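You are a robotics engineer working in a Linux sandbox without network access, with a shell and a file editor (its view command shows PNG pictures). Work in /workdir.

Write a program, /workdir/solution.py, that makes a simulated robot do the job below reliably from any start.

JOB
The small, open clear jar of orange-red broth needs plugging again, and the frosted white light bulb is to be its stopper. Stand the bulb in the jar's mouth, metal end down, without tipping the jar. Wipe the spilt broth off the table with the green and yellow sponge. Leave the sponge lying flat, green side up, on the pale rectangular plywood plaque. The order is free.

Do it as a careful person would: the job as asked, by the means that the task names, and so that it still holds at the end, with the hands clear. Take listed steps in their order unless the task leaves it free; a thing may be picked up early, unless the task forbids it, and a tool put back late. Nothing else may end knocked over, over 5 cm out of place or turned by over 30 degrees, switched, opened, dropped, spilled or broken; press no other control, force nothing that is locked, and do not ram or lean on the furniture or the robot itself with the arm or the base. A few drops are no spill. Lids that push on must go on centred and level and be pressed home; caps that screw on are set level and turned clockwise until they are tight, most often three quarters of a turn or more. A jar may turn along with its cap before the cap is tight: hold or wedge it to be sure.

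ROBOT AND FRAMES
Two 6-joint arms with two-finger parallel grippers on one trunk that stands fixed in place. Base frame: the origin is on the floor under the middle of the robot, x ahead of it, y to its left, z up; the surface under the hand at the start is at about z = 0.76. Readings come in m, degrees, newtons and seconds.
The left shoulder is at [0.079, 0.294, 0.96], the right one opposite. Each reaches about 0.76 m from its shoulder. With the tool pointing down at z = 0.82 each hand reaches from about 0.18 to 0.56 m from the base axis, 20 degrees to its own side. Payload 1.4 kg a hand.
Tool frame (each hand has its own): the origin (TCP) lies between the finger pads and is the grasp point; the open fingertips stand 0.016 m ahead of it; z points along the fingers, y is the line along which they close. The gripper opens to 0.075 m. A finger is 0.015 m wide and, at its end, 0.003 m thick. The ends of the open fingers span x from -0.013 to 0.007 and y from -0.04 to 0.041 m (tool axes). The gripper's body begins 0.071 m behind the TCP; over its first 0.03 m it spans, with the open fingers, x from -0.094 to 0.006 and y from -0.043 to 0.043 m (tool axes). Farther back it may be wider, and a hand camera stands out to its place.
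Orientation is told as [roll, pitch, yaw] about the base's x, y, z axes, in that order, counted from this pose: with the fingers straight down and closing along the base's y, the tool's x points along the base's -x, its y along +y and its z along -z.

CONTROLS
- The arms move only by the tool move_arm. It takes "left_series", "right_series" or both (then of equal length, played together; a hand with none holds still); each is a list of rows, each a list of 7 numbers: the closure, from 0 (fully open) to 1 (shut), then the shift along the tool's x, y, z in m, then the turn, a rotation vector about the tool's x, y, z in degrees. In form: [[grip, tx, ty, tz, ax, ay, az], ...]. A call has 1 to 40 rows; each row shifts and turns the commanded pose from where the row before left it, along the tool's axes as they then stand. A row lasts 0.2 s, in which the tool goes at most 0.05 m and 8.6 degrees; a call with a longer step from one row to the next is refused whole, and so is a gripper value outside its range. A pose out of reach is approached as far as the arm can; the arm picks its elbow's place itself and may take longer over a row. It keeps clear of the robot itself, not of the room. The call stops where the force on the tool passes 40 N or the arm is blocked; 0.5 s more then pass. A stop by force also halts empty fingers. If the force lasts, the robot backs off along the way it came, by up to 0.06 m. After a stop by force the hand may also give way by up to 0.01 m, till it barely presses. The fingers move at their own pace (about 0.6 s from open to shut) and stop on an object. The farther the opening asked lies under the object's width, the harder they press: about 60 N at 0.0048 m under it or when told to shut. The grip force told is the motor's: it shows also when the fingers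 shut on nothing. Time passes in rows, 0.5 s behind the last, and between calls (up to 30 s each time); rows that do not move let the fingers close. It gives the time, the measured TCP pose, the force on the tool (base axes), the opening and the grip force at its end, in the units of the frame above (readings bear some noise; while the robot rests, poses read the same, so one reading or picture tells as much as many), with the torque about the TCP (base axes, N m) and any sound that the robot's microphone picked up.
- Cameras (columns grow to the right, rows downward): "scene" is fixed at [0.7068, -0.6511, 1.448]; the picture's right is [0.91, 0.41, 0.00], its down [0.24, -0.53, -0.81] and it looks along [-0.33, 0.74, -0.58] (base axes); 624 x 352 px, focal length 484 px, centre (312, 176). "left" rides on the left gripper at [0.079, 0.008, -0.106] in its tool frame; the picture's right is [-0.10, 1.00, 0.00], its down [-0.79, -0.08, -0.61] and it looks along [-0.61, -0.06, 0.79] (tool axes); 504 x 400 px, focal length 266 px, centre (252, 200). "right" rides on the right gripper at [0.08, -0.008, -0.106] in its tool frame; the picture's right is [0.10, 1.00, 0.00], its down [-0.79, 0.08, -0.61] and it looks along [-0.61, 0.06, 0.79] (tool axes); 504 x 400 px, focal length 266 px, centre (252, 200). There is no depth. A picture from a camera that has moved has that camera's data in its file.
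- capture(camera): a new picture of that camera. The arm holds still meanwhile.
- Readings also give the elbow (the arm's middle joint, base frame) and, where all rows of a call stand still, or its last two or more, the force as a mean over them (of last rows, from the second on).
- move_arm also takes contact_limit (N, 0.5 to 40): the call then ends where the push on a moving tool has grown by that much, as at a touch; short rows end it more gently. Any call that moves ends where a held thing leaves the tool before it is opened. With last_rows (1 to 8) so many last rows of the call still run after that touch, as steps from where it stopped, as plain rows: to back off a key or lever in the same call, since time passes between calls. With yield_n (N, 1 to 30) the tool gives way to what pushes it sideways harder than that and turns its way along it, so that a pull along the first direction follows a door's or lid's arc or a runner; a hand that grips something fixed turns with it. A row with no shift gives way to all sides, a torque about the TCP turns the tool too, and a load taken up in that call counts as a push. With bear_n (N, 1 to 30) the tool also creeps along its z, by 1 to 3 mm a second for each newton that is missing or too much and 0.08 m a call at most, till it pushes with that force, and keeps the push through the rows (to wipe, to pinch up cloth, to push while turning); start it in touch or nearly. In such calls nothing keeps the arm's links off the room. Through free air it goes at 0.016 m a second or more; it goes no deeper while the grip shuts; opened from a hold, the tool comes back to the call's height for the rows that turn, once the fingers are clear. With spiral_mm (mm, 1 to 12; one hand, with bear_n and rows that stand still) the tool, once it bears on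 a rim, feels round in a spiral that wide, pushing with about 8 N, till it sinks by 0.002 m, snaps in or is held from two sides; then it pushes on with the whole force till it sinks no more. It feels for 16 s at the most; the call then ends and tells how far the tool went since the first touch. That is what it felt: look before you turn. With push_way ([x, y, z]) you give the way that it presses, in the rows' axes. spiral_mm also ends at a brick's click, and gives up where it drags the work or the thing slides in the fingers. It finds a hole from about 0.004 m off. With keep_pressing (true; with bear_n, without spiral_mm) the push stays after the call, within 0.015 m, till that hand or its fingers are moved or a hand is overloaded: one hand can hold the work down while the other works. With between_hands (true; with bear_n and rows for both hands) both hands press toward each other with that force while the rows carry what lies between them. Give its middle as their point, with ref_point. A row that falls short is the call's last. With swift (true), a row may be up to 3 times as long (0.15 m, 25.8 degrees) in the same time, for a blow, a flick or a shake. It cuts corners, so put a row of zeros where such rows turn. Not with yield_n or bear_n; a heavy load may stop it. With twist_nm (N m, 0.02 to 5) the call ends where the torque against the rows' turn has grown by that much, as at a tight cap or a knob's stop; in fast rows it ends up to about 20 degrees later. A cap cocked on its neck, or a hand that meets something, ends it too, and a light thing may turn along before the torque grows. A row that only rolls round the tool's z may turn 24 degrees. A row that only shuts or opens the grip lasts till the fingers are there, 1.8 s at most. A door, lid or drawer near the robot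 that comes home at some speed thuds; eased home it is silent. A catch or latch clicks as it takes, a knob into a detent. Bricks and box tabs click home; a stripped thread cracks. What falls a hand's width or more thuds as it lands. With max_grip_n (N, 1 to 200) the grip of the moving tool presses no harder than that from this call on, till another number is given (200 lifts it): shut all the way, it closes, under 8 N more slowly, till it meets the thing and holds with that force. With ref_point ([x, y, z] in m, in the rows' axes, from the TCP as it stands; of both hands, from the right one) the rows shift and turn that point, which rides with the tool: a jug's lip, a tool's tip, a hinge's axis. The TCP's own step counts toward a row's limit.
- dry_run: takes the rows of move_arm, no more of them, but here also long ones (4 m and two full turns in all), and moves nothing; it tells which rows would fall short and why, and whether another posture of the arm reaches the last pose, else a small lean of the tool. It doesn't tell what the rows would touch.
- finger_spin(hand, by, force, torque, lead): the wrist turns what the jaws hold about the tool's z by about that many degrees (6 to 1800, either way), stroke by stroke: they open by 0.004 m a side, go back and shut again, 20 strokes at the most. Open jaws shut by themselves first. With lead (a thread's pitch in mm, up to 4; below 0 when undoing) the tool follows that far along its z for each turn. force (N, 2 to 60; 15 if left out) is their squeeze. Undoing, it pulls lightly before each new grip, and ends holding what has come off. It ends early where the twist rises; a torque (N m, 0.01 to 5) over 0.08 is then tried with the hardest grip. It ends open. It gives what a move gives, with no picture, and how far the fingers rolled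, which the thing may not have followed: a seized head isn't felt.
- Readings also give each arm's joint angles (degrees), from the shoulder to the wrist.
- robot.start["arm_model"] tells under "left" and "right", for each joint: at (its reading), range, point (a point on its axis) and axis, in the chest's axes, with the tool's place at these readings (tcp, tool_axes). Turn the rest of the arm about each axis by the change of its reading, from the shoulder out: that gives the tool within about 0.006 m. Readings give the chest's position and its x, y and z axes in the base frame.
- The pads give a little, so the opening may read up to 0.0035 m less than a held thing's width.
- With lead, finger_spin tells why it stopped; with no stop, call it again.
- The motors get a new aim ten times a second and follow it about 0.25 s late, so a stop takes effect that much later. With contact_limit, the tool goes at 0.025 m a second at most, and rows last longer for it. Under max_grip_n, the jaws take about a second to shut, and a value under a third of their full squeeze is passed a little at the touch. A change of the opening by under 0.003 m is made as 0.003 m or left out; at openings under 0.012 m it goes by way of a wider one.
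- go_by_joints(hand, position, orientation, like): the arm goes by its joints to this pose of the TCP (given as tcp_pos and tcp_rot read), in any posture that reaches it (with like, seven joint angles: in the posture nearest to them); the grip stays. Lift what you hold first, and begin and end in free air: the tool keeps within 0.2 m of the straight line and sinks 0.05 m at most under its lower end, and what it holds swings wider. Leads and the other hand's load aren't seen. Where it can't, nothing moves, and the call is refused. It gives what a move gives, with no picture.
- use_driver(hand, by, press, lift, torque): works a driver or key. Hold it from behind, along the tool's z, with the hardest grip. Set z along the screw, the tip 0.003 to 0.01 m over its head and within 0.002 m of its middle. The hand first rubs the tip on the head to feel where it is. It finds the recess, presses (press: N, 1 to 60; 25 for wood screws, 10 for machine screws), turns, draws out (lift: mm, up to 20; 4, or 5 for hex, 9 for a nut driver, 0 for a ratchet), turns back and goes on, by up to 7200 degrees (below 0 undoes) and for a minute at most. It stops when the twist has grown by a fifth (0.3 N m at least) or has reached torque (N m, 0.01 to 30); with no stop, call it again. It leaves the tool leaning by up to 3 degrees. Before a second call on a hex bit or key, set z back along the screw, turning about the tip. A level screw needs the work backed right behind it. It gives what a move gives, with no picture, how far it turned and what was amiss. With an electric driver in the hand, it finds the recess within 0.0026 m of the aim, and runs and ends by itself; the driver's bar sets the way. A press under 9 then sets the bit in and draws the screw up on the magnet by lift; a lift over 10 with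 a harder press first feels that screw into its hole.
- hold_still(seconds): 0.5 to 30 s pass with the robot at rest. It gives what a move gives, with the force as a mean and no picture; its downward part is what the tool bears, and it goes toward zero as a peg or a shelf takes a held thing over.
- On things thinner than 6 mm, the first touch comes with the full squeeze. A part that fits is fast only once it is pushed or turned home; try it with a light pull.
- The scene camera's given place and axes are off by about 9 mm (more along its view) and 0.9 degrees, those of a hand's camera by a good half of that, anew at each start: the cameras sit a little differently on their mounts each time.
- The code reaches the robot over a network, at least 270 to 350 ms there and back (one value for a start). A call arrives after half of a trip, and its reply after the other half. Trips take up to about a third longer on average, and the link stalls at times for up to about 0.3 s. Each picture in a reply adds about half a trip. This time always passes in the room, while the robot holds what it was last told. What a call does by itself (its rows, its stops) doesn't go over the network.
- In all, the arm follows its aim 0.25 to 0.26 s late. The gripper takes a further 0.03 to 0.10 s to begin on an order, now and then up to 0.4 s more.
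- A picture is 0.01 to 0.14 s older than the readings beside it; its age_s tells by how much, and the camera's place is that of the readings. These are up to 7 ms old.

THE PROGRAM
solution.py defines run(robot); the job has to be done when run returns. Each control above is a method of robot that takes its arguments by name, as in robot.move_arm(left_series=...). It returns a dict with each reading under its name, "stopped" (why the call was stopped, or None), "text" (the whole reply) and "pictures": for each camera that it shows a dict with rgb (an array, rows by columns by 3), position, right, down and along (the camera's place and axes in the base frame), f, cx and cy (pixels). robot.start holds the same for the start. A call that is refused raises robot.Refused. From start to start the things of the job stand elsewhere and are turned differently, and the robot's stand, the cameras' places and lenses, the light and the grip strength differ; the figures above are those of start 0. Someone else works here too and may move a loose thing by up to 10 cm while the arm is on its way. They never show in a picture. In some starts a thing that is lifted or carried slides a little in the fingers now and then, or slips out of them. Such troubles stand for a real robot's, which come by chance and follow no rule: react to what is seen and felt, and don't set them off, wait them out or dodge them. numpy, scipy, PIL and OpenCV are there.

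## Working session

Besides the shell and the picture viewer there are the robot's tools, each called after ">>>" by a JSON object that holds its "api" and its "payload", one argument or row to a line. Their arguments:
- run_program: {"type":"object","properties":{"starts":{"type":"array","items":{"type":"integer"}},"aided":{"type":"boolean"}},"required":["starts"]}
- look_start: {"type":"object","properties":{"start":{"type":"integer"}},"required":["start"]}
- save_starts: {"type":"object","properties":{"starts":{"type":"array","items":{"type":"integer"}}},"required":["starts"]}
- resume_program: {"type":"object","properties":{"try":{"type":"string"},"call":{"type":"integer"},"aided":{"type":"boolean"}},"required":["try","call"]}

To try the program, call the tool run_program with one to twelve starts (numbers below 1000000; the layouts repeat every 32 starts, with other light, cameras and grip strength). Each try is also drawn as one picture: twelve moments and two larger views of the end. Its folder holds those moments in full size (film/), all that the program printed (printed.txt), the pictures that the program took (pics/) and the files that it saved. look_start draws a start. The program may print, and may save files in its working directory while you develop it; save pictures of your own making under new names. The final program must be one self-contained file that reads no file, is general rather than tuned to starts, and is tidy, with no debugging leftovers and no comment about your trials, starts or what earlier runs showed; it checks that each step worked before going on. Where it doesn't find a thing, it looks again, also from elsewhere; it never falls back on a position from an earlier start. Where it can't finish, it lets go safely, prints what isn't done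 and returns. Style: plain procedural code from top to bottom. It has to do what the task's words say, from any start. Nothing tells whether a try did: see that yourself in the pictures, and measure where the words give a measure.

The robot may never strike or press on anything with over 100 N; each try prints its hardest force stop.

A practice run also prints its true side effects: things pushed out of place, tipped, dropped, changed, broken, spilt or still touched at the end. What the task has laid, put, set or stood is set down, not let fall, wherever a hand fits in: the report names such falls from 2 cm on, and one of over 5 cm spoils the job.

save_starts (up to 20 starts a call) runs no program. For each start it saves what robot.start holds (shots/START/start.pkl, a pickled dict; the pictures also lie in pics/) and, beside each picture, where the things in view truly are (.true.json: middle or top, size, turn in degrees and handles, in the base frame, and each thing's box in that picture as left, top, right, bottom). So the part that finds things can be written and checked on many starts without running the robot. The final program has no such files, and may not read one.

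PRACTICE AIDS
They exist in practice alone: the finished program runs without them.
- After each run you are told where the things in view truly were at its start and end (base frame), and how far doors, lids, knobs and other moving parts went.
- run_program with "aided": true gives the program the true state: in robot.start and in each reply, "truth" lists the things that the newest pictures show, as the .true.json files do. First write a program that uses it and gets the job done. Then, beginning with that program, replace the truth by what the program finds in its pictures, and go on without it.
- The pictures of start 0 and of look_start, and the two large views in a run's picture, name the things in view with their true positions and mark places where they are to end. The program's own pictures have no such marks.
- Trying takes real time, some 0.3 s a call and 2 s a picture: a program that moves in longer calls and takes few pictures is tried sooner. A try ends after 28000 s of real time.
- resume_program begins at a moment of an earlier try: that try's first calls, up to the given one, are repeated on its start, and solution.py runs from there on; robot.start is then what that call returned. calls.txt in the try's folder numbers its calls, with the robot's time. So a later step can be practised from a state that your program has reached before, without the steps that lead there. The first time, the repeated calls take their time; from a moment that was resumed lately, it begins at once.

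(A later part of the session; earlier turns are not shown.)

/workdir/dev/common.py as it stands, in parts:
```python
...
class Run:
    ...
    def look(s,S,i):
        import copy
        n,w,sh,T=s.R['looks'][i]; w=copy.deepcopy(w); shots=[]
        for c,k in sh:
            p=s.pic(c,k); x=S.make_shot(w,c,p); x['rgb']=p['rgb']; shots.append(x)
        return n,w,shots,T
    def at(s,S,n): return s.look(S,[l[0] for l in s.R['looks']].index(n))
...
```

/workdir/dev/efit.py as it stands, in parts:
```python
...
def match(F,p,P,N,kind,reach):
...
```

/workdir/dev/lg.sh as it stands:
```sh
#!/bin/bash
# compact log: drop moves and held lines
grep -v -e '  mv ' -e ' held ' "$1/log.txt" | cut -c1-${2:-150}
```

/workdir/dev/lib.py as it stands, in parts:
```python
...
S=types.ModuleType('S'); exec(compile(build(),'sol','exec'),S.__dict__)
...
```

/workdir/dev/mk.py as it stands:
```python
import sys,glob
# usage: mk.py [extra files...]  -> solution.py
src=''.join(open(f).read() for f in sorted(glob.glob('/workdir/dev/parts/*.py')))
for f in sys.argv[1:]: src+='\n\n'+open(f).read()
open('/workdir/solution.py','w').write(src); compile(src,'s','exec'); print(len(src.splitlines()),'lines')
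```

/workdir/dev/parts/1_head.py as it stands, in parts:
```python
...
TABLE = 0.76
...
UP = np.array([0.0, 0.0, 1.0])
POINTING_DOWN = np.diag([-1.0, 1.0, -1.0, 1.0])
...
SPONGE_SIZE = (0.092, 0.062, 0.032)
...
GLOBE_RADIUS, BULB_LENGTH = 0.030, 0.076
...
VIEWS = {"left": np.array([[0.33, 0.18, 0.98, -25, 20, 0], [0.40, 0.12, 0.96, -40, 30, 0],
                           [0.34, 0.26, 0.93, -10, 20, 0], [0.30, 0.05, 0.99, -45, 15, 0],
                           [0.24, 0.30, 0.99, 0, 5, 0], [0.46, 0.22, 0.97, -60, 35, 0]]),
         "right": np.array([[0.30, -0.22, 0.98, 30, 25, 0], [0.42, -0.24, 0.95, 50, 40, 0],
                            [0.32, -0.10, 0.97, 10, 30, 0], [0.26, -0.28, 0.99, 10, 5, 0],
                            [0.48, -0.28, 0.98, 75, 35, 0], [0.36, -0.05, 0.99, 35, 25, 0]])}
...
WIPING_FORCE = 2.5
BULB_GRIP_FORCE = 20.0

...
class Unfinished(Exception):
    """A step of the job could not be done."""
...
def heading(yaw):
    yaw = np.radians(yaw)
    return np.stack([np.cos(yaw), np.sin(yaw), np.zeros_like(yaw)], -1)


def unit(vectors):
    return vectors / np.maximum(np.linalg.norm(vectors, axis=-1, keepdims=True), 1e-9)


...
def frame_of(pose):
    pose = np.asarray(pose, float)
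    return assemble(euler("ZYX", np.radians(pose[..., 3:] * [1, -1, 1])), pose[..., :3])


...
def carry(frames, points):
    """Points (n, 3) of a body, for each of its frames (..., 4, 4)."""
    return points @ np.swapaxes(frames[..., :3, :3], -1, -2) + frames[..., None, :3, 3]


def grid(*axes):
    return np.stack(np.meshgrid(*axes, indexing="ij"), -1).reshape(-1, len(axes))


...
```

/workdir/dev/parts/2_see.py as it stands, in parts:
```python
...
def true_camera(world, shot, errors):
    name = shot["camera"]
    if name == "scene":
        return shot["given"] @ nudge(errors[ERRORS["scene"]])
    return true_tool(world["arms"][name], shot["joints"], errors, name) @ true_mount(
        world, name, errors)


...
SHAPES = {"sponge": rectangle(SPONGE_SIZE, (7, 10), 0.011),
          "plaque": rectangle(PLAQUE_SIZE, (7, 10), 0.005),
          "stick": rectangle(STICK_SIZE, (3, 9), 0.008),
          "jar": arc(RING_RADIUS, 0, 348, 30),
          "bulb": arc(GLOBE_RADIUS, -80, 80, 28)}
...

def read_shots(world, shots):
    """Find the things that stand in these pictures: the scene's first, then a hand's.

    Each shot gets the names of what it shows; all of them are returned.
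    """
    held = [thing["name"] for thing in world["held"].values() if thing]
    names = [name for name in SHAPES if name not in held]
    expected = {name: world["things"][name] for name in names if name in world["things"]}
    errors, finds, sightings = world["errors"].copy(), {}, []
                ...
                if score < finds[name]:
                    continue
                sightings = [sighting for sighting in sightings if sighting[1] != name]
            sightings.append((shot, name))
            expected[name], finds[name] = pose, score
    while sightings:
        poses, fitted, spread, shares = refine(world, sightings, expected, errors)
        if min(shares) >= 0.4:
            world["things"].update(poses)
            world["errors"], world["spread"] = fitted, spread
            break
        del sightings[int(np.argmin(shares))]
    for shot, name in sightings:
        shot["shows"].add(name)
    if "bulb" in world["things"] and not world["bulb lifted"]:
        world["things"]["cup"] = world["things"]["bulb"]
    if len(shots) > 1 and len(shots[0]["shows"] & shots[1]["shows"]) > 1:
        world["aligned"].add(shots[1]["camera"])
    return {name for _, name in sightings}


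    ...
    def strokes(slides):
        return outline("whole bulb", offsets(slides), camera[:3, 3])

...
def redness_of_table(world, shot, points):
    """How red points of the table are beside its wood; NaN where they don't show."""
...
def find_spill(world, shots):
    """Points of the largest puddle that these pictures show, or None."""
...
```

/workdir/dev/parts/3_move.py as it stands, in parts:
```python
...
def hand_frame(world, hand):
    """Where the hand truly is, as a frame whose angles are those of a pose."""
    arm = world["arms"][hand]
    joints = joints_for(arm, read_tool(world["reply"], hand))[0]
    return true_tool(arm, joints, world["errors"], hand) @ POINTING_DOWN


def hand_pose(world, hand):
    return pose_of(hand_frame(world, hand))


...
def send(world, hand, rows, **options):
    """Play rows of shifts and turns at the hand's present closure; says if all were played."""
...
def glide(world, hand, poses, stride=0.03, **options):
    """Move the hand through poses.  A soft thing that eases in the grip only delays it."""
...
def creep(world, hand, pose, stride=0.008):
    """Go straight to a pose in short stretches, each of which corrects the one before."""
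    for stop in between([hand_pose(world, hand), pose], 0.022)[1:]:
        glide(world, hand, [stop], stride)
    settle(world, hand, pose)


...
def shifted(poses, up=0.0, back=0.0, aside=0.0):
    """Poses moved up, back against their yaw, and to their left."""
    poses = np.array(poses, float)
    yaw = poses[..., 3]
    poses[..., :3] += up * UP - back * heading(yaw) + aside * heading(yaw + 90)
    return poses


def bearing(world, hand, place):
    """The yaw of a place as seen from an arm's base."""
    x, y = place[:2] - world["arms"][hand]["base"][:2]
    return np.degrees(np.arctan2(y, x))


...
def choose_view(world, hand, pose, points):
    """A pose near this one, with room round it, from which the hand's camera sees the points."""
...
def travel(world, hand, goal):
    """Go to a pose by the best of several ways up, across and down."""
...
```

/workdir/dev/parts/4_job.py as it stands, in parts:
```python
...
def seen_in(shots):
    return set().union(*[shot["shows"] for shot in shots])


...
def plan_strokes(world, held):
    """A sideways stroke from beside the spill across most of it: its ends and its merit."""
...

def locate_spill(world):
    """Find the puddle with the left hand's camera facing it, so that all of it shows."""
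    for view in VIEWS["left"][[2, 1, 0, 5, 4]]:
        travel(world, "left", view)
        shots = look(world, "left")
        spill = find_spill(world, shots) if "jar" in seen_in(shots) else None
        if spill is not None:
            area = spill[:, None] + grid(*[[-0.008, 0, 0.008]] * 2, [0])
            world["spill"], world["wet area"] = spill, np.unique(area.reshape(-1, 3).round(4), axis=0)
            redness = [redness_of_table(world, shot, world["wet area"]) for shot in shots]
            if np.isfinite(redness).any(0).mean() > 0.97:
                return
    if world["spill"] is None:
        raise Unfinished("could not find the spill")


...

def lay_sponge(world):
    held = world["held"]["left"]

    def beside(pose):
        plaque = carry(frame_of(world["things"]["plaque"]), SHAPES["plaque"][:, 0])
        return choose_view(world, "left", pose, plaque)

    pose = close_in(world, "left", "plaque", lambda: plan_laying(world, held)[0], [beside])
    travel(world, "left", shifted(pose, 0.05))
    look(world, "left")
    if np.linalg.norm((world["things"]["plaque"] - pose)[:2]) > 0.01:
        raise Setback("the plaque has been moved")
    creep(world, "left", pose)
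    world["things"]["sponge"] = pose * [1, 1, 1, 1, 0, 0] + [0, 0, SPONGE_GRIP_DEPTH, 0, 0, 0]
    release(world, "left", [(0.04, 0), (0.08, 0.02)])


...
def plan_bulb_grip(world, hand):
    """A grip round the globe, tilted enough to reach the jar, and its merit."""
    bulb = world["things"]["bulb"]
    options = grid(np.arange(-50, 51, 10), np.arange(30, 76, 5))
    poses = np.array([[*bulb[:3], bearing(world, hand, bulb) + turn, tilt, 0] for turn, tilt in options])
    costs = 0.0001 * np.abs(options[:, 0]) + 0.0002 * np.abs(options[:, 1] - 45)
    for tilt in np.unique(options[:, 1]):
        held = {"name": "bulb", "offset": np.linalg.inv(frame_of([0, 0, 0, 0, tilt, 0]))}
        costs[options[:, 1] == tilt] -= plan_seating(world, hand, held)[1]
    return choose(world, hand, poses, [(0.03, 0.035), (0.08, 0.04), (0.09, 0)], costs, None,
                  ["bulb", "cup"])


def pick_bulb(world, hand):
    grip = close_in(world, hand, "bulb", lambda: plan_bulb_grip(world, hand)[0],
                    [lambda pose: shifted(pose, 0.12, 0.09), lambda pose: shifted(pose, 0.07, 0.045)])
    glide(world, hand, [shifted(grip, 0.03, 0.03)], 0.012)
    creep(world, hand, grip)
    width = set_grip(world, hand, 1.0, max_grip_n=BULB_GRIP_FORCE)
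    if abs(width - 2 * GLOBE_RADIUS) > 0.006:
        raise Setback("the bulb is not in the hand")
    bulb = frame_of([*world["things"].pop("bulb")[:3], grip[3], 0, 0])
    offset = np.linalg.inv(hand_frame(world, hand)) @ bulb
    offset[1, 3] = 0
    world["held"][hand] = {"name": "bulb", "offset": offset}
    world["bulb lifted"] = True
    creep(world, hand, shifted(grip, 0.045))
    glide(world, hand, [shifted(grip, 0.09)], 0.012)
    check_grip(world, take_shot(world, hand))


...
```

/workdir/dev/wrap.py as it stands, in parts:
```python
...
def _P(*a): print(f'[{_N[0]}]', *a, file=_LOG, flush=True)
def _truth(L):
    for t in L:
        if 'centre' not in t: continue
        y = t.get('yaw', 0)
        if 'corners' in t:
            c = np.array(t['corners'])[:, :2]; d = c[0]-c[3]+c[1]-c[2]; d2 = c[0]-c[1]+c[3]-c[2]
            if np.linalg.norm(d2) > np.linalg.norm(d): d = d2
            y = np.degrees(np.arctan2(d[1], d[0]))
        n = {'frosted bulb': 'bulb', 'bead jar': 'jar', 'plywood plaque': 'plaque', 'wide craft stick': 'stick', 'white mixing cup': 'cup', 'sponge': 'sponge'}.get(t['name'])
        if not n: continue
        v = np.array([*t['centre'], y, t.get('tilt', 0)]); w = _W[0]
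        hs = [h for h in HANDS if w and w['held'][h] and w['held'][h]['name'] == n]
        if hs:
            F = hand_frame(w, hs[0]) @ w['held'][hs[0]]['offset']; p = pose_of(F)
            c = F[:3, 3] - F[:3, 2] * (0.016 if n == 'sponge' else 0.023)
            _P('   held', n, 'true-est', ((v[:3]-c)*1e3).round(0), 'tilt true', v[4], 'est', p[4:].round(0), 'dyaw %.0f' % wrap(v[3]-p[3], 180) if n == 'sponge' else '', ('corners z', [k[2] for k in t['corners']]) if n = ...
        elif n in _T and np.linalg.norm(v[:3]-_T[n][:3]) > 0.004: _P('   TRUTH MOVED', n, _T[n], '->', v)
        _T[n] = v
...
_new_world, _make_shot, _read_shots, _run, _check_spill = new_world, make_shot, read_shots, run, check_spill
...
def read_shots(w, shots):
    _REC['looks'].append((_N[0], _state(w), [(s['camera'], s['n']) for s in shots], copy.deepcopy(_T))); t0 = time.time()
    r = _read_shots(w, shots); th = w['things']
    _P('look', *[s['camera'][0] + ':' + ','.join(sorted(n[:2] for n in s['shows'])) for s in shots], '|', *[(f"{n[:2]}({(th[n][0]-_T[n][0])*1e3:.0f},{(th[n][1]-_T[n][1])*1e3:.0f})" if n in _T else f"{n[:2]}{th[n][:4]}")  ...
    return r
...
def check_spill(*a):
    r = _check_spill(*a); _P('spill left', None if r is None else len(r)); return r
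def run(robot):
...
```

```bash
cd /workdir && for s in 0 2 4 5 6 7 8 9; do echo == $s; grep -e 'max_grip_n' -e 'held bulb' -e bulbfit runs/009_start$s/log.txt | uniq | cut -c1-120 | head -7; done; cat runs/009_start2/calls.txt | sed -n 78,84p | cut -c1-200
```

```text
== 0
[78]  mv r 3 [ 0.518 -0.137  0.842 19.077 65.399  0.175] F [-2 -1  2] w 0.0588 17.0 t 153.9 max_grip_n 
[82]    held bulb true-est [15. -2.  2.] tilt true 1.0 est [-1.  0.]  
[82]    bulbfit 0.80 [ 2.3  0.2 -1.3] [1. 1.] true tilt 1.0
[85]    held bulb true-est [10. -6. -5.] tilt true 2.0 est [ 0. -0.]  
[86]    held bulb true-est [10. -6. -5.] tilt true 2.0 est [ 0. -0.]  
[86]    bulbfit 0.86 [ 2.2  0.2 -1.1] [-1. -0.] true tilt 2.0
[89]    held bulb true-est [ 8. -7. -2.] tilt true 1.0 est [-0. -0.]  
== 2
[80]  mv r 3 [ 0.462 -0.186  0.84  15.758 50.31   0.051] F [-3 -1  0] w 0.0653 15.8 t 160.2 max_grip_n 
[100]  mv r 3 [ 0.47  -0.183  0.843 15.754 50.306 -0.139] F [-2 -2  1] w 0.059 16.8 t 196.2 max_grip_n 
[104]    held bulb true-est [18. -4.  2.] tilt true 0.0 est [-0.  0.]  
[104]    bulbfit 0.86 [ 3.3  0.2 -0.6] [1. 0.] true tilt 0.0
[107]    held bulb true-est [ 12.  -9. -11.] tilt true 1.0 est [-0.  0.]  
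[108]    held bulb true-est [ 12.  -9. -11.] tilt true 1.0 est [-0.  0.]  
[108]    bulbfit 0.86 [ 3.6  0.2 -0.6] [-2. -0.] true tilt 1.0
== 4
[76]  mv r 3 [ 0.526 -0.134  0.839 19.308 50.274 -0.16 ] F [-3 -2  1] w 0.0588 16.1 t 160.1 max_grip_n 
[81]    held bulb true-est [ 2. -5.  2.] tilt true 1.0 est [-0.  0.]  
[81]    bulbfit 0.92 [ 3.8  0.  -0.6] [-0.  1.] true tilt 1.0
[84]    held bulb true-est [-0. -8. -2.] tilt true 0.0 est [ 0. -0.]  
[85]    held bulb true-est [-0. -8. -2.] tilt true 0.0 est [ 0. -0.]  
[85]    bulbfit 0.94 [ 3.9  0.1 -0.7] [-1. -0.] true tilt 0.0
[88]    held bulb true-est [  1. -11.  -0.] tilt true 1.0 est [-0. -0.]  
== 5
[74]  mv r 3 [ 0.427 -0.137  0.84  24.148 45.055 -0.291] F [-2  0  0] w 0.0589 16.5 t 151.1 max_grip_n 
[79]    held bulb true-est [ 2. -4. -0.] tilt true 0.0 est [-0. -0.]  
[79]    bulbfit 0.86 [ 2.8  0.1 -2.6] [-1. -0.] true tilt 0.0
[82]    held bulb true-est [-0. -5. -0.] tilt true 0.0 est [-0.  0.]  
[83]    held bulb true-est [-0. -5. -0.] tilt true 0.0 est [-0.  0.]  
[83]    bulbfit 0.80 [ 2.9  0.1 -2.6] [-0.  0.] true tilt 0.0
[87]    held bulb true-est [ 1. -9.  0.] tilt true 1.0 est [-0. -0.]  
== 6
[76]  mv r 3 [ 0.524 -0.141  0.843 18.842 50.327  0.016] F [-3 -2  1] w 0.0588 17.0 t 155.8 max_grip_n 
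[80]    held bulb true-est [ 6.  1. -2.] tilt true 0.0 est [-0. -0.]  
[80]    bulbfit 0.90 [-4.4  0.3 -1.7] [1. 0.] true tilt 0.0
[83]    held bulb true-est [5. 3. 2.] tilt true 1.0 est [0. 0.]  
[84]    held bulb true-est [5. 3. 2.] tilt true 1.0 est [0. 0.]  
[84]    bulbfit 0.88 [-4.6  0.3 -1.7] [1. 0.] true tilt 1.0
[87]    held bulb true-est [ 7. -3.  3.] tilt true 2.0 est [-0. -0.]  
== 7
[82]  mv r 3 [ 0.469 -0.091  0.839 26.584 59.742  0.476] F [-2 -2  1] w 0.0589 15.6 t 160.4 max_grip_n 
[87]    held bulb true-est [10.  2.  1.] tilt true 0.0 est [ 0. -0.]  
[87]    bulbfit 0.86 [ 3.9  0.2 -1.1] [ 1. -1.] true tilt 0.0
[90]    held bulb true-est [ 8. -2. -3.] tilt true 1.0 est [-0.  0.]  
[91]    held bulb true-est [ 8. -2. -3.] tilt true 1.0 est [-0.  0.]  
[91]    bulbfit 0.90 [ 3.9  0.2 -1. ] [0. 0.] true tilt 1.0
[96]    held bulb true-est [ 7. -2. -0.] tilt true 1.0 est [ 0. -0.]  
== 8
[76]  mv r 3 [ 0.472 -0.14   0.841 20.899 50.245 -0.029] F [-4 -1  1] w 0.0588 16.9 t 156.7 max_grip_n 
[80]    held bulb true-est [7. 2. 1.] tilt true 0.0 est [-0.  0.]  
[80]    bulbfit 0.90 [-0.6  0.1  0.2] [ 0. -0.] true tilt 0.0
[83]    held bulb true-est [ 7. -3. -0.] tilt true 1.0 est [ 0. -0.]  
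[84]    held bulb true-est [ 7. -3. -1.] tilt true 1.0 est [ 0. -0.]  
[84]    bulbfit 0.88 [-0.7  0.1  0.1] [-0. -0.] true tilt 1.0
[87]    held bulb true-est [ 6. -2.  2.] tilt true 1.0 est [-0. -0.]  
== 9
[79]  mv r 3 [ 0.479 -0.097  0.841 25.63  45.135  0.132] F [-2 -2  1] w 0.0589 16.5 t 149.7 max_grip_n 
[83]    held bulb true-est [ 1.  7. -1.] tilt true 0.0 est [ 0. -0.]  
[83]    bulbfit 0.78 [-4.1  0.1 -1.8] [2. 0.] true tilt 0.0
[86]    held bulb true-est [-1. 10.  4.] tilt true 2.0 est [-0. -0.]  
[87]    held bulb true-est [-2. 10.  4.] tilt true 2.0 est [-0. -0.]  
[87]    bulbfit 0.88 [-3.9  0.1 -1.5] [-1. -0.] true tilt 2.0
[90]    held bulb true-est [2. 4. 2.] tilt true 1.0 est [-0.  1.]  
78 156.5 s move_arm
79 158.1 s move_arm
80 160.2 s move_arm
81 161.6 s move_arm
82 164.2 s move_arm
83 165.8 s move_arm
84 168.4 s move_arm
```

View /workdir/runs/009_start2/film.png

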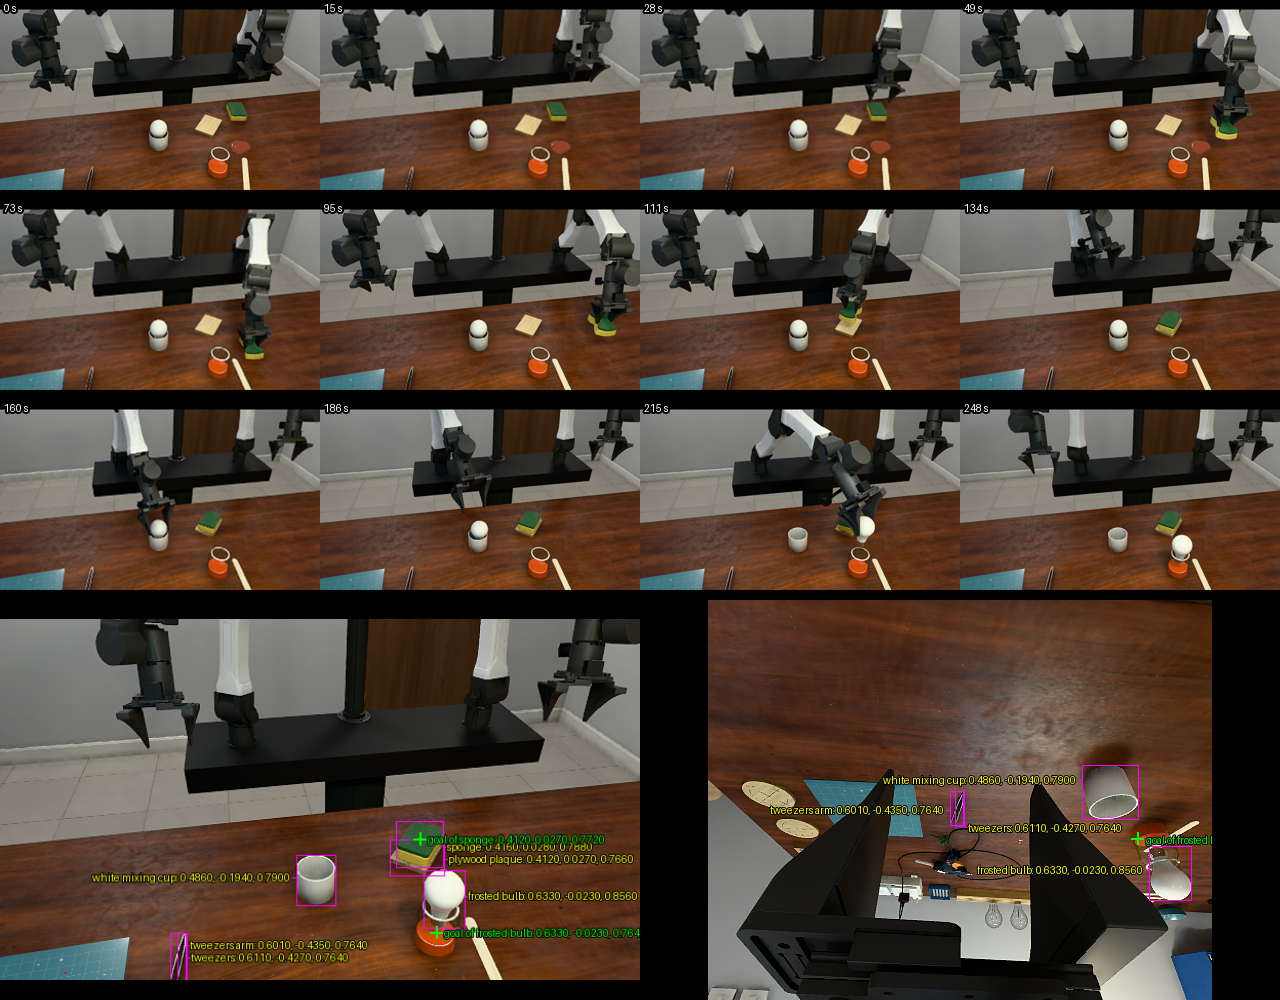

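```bash
cd /workdir/dev && cat lib.py && cat > t16.py <<'E'
import sys,re
from common import *
from lib import S
import matplotlib; matplotlib.use('Agg')
E
python -c "import matplotlib" 2>&1; cat > t16.py <<'E'
import sys,re,copy
from common import *
from lib import S
tiles=[]
for d in sys.argv[1:]:
    R=Run(d); L=open(R.d+'/log.txt').read().splitlines()
    n0=int(re.match(r'\[(\d+)',[l for l in L if '> wipe' in l][0])[1])
    i=[k for k,l in enumerate(R.R['looks']) if l[0]>n0][0]
    n,w,shots,T=R.look(S,i); S.read_shots(w,shots)
    (a,b),m=S.plan_strokes(w,w['held']['left'])
    st=w['things']['stick']; sp=w['spill']; h=S.heading(a[3])
    end=st[:3]-0.075*S.heading(st[3])*np.sign(S.heading(st[3])[0])
    far=a[:3]@h+0.046
    print(d,'yaw %.0f'%a[3],'tilt',a[4],'merit %.3f'%m,'far edge - spill %.0f'%((far-(sp@h).max())*1e3),'stick - far edge %.0f'%((end@h-far)*1e3),'spill size',(np.ptp(sp@h)*1e3).round(),(np.ptp(sp@S.heading(a[3]+90))*1e3).round())
    im=np.full((300,320,3),255,np.uint8); c=sp.mean(0)
    px=lambda p:(np.stack([160-(p[...,1]-c[1])*1e3,170-(p[...,0]-c[0])*1e3],-1)).round().astype(np.int32)
    for p in px(sp): cv2.circle(im,tuple(p),1,(0,0,255),-1)
    for nm in ('stick','plaque','jar'):
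        cv2.polylines(im,[px(S.carry(S.frame_of(w['things'][nm]),S.SHAPES[nm][:,0]*(1.28 if nm=='jar' else 1)))],True,(0,0,0))
    for p in (a,b): cv2.polylines(im,[px(S.carry(S.frame_of(p)@w['held']['left']['offset'],S.SHAPES['sponge'][:,0]))],True,(0,160,0))
    offs=[]
    for k,cl in enumerate(R.R['calls']):
        if cl[0]=='move_arm' and 'bear_n' in cl[1]:
            w['reply']=cl[2]; F=S.hand_frame(w,'left')@w['held']['left']['offset']; q=S.carry(F,np.array([[0.046,0,-0.032]]))[0]
            cv2.circle(im,tuple(px(q)),2,(255,0,0),-1); offs.append(round((q@h-far)*1e3))
    print('   outward offsets',offs)
    cv2.putText(im,d,(5,15),0,0.5,(0,0,0)); tiles.append(im)
while len(tiles)%4: tiles.append(tiles[0]*0)
cv2.imwrite('/workdir/pics/strokes.png',np.vstack([np.hstack(tiles[i:i+4]) for i in range(0,len(tiles),4)]))
E
python t16.py 009_start{0,2,4,5,6,7,8,9}
```

```text
import glob,types,sys
def build(names=None):
    return ''.join(open(f).read() for f in sorted(glob.glob('/workdir/dev/parts/*.py')))
S=types.ModuleType('S'); exec(compile(build(),'sol','exec'),S.__dict__)
class Fake:
    def __init__(s,st): s.start=st
Traceback (most recent call last):
  File "<string>", line 1, in <module>
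    import matplotlib
ModuleNotFoundError: No module named 'matplotlib'
009_start0 yaw -16 tilt 20.0 merit 0.023 far edge - spill -0 stick - far edge 14 spill size 59.0 62.0
   outward offsets [2, 11, 10, 11, 3, 4, -1, 3, 0]
009_start2 yaw -13 tilt 20.0 merit 0.013 far edge - spill -2 stick - far edge 4 spill size 63.0 68.0
   outward offsets [3, 10, 9, 6, 8, 2, 4, -3, 4, 4]
009_start4 yaw -5 tilt 20.0 merit 0.027 far edge - spill 7 stick - far edge 16 spill size 58.0 64.0
   outward offsets [1, 10, 10, 5, 8, 2, 1, -3, 2, 4]
009_start5 yaw 11 tilt 20.0 merit 0.027 far edge - spill 10 stick - far edge 14 spill size 57.0 68.0
   outward offsets [0, 18, 14, 1, -15, -2, 10, -1, -5]Traceback (most recent call last):
  File "/workdir/dev/t16.py", line 11, in <module>
    st=w['things']['stick']; sp=w['spill']; h=S.heading(a[3])
       ~~~~~~~~~~~^^^^^^^^^
KeyError: 'stick'
```

```bash
cd /workdir && dev/lg.sh runs/009_start6 130 | head -20; cd dev; cat > t17.py <<'E'
import sys
from common import *
from lib import S
R=Run(sys.argv[1]); ims=[]
for n in map(int,sys.argv[2:]):
    _,w,shots,T=R.at(S,n)
    ims.append(np.hstack([cv2.resize(s['rgb'][...,::-1],None,fx=320/s['rgb'].shape[0],fy=320/s['rgb'].shape[0]) for s in shots]))
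cv2.imwrite('/workdir/pics/looks.png',np.vstack(ims))
E
python t17.py 009_start6 $(grep '\] look' ../runs/009_start6/log.txt | sed -n '4p;7p' | sed 's/\[\([0-9]*\)\].*/\1/')
```

```text
[0] look s:bu,ja,pl,sp | bu(-2,8) ja(-1,5) pl(1,11) sp(5,11) 1.5s
[0] > clean_up
[0] > look_around left
[3] look s:bu,ja,pl,sp l:ja,pl,sp | bu(-6,4) ja(-5,2) pl(-3,7) sp(0,6) 7.7s
[6] look s:bu,ja,pl,sp l:bu,ja,pl | bu(-5,5) ja(-4,2) pl(-3,6) sp(0,5) 3.3s
[6] > locate_spill
[9] look s:bu,ja,pl,sp l:bu,pl,sp | bu(-6,5) ja(-6,2) pl(-5,7) sp(-2,5) 2.1s
[9] > pick_sponge
[12] look s:bu,ja,pl,sp l:pl,sp | bu(-8,4) ja(-7,2) pl(-6,6) sp(-3,4) 2.6s
[15] look s:bu,ja,pl,sp l:pl,sp | bu(-8,4) ja(-8,2) pl(-7,6) sp(-4,5) 3.3s
[22] > wipe
[25] look s:bu,ja,pl l:ja | bu(-7,3) ja(-7,1) pl(-6,4) 1.4s
[44]    TRUTH MOVED stick [  0.714   0.113   0.761 -23.      0.   ] -> [  0.719   0.122   0.761 -34.      0.   ]
[45] look s:bu,ja,pl l: | bu(-7,3) ja(-7,1) pl(-6,4) 1.6s
[45] spill left None
[45] > lay_sponge
[48] look s:bu,ja,pl l:pl | bu(-8,2) ja(-7,0) pl(-6,3) 1.4s
[51] look s:bu,ja,pl l:pl | bu(-7,1) ja(-7,-0) pl(-5,2) 1.2s
[55] > release left [(0.04, 0), (0.08, 0.02)]
[58]    TRUTH MOVED sponge [ 0.409 -0.097  0.834 66.666  0.   ] -> [ 0.415 -0.098  0.788 69.031  0.   ]
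```

View /workdir/pics/looks.png

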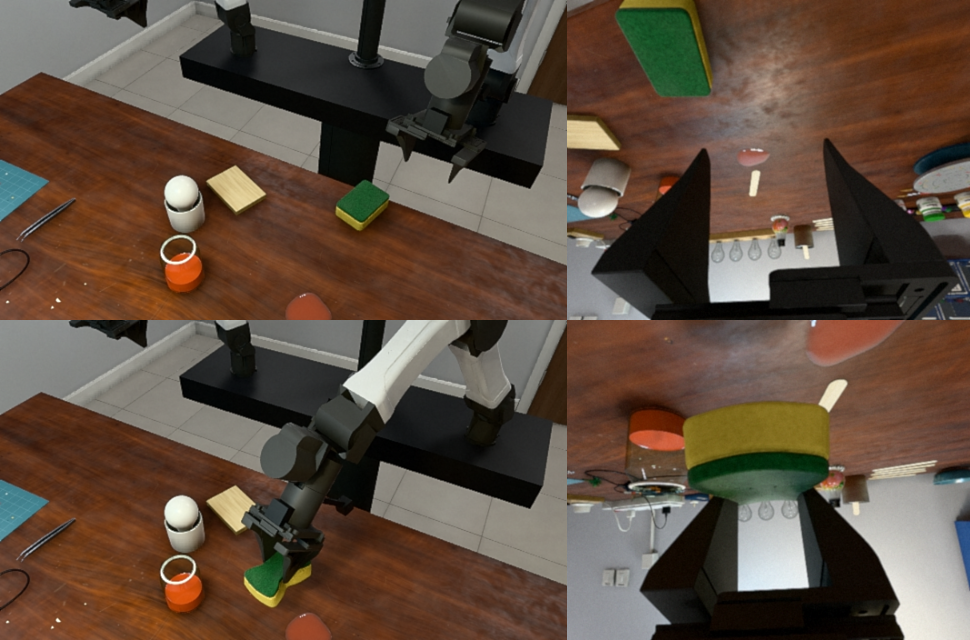

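```bash
cd /workdir/dev && cp -r parts parts_v009 && python - <<'E'
import re
def sub(f,a,b):
    s=open(f).read(); assert s.count(a)==1,(f,a,s.count(a)); open(f,'w').write(s.replace(a,b))
sub('parts/2_see.py','''def read_shots(world, shots):''','''def recalibrate(world, scene, errors, spread):
    """Take on a new calibration; what is known of the table keeps its place in the scene picture."""
    old, new = (true_camera(world, scene, each) for each in (world["errors"], errors))
    for places in (*world["things"].values(), world["spill"], world["wet area"]):
        if places is not None:
            rays = (places[..., :3] - old[:3, 3]) @ old[:3, :3] @ new[:3, :3].T
            places[..., :3] = new[:3, 3] + rays * (places[..., 2:3] - new[2, 3]) / rays[..., 2:]
    world["errors"], world["spread"] = errors, spread


def read_shots(world, shots):''')
sub('parts/2_see.py','''            world["things"].update(poses)
            world["errors"], world["spread"] = fitted, spread
''','''            recalibrate(world, shots[0], fitted, spread)
            world["things"].update(poses)
''')
sub('parts/2_see.py','''world["things"]["cup"] = world["things"]["bulb"]''','''world["things"]["cup"] = world["things"]["bulb"].copy()''')
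s=open('parts/4_job.py').read()
a=s.index('def locate_spill'); b=s.index('def lay_sponge')
s=s[:a]+'''def over_spill(world):
    """A pose with the left hand on the spill."""
    middle = world["spill"].mean(0)
    return np.array([*middle[:2], TABLE + SPONGE_SIZE[2], bearing(world, "left", middle), 20, 0])


def locate_spill(world):
    """Find the puddle from afar, then take a near look at it and at what lies round it."""
    for view in VIEWS["left"][[2, 1, 0, 5, 4]]:
        travel(world, "left", view)
        shots = look(world, "left")
        world["spill"] = find_spill(world, shots) if "jar" in seen_in(shots) else None
        if world["spill"] is None:
            continue
        pose = over_spill(world)
        around = grid(*[[-0.04, 0, 0.04]] * 2, [0]) + [*pose[:2], TABLE]
        beyond = around + 0.1 * heading(pose[3])
        travel(world, "left", choose_view(world, "left", pose, np.vstack([around, beyond])))
        world["spill"] = find_spill(world, look(world, "left"))
        if world["spill"] is not None:
            area = world["spill"][:, None] + grid(*[[-0.012, 0, 0.012]] * 2, [0])
            world["wet area"] = np.unique(area.reshape(-1, 3).round(4), axis=0)
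            return
    raise Unfinished("could not find the spill")


def check_spill(world):
    """Look from near by what is left of the puddle; says whether any is."""
    area = world["wet area"]
    redness = np.full(len(area), np.nan)
    for _ in range(3):
        unseen = area[np.isnan(redness)]
        view = choose_view(world, "left", over_spill(world), unseen[::1 + len(unseen) // 40])
        travel(world, "left", view)
        for shot in look(world, "left"):
            redness = np.fmax(redness, redness_of_table(world, shot, area))
        if np.isfinite(redness).mean() > 0.97:
            break
    wet = np.nan_to_num(redness) > 1.5
    world["spill"] = area[wet] if wet.sum() >= 5 else None
    return world["spill"] is not None


def rub(world, start, turn):
    """Press the sponge on the table at one pose and rub it to another and back, twice."""
    travel(world, "left", shifted(start, 0.03))
    creep(world, "left", start)
    # Pressed straight down, the soft arm would stretch outward.
    push = -unit(UP + 0.4 * heading(bearing(world, "left", start)))
    tool = hand_frame(world, "left") @ POINTING_DOWN
    press = {"bear_n": WIPING_FORCE, "push_way": (push @ tool[:3, :3]).tolist()}
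    send(world, "left", np.zeros((5, 6)), **press)
    for end in (turn, start, turn, start):
        shift = (end - hand_pose(world, "left")) * [1, 1, 0, 0, 0, 0]
        way = unit(shift)
        for _ in range(4):
            glide(world, "left", [hand_pose(world, "left") + shift], 0.012, **press)
            short = way @ (end - hand_pose(world, "left"))
            if short < 0.005:
                break
            shift = short * way
    creep(world, "left", shifted(start, 0.045))


def wipe(world):
    """Rub the sponge to and fro over the spill till the pictures show none of it."""
    check_spill(world)
    for _ in range(5):
        if world["spill"] is None:
            return
        rub(world, *plan_strokes(world, world["held"]["left"])[0])
        check_spill(world)
    raise Unfinished("some of the spill is left")


'''+s[b:]
open('parts/4_job.py','w').write(s)
sub('parts/4_job.py','''    poses = np.array([[*bulb[:3], bearing(world, hand, bulb) + turn, tilt, 0] for turn, tilt in options])''','''    poses = np.array([[*(bulb[:3] + UP * BULB_GRIP_HEIGHT), bearing(world, hand, bulb) + turn, tilt, 0]
                      for turn, tilt in options])''')
sub('parts/4_job.py','''frame_of([0, 0, 0, 0, tilt, 0]))}''','''frame_of([0, 0, BULB_GRIP_HEIGHT, 0, tilt, 0]))}''')
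sub('parts/4_job.py','''abs(width - 2 * GLOBE_RADIUS) > 0.006''','''not -0.005 < width - 2 * GLOBE_RADIUS < 0.002''')
sub('parts/1_head.py','''BULB_GRIP_FORCE = 20.0''','''BULB_GRIP_HEIGHT = 0.004  # of the tool's origin over the globe's middle, to clear the cup
BULB_GRIP_FORCE = 20.0''')
sub('wrap.py','''r = _check_spill(*a); _P('spill left', None if r is None else len(r)); return r''','''r = _check_spill(*a); sp = a[0]['spill']; _P('spill left', None if sp is None else (len(sp), sp.mean(0), np.ptp(sp, axis=0))); return r''')
E
cd .. && python dev/mk.py dev/wrap.py
```

```text
1344 lines
```

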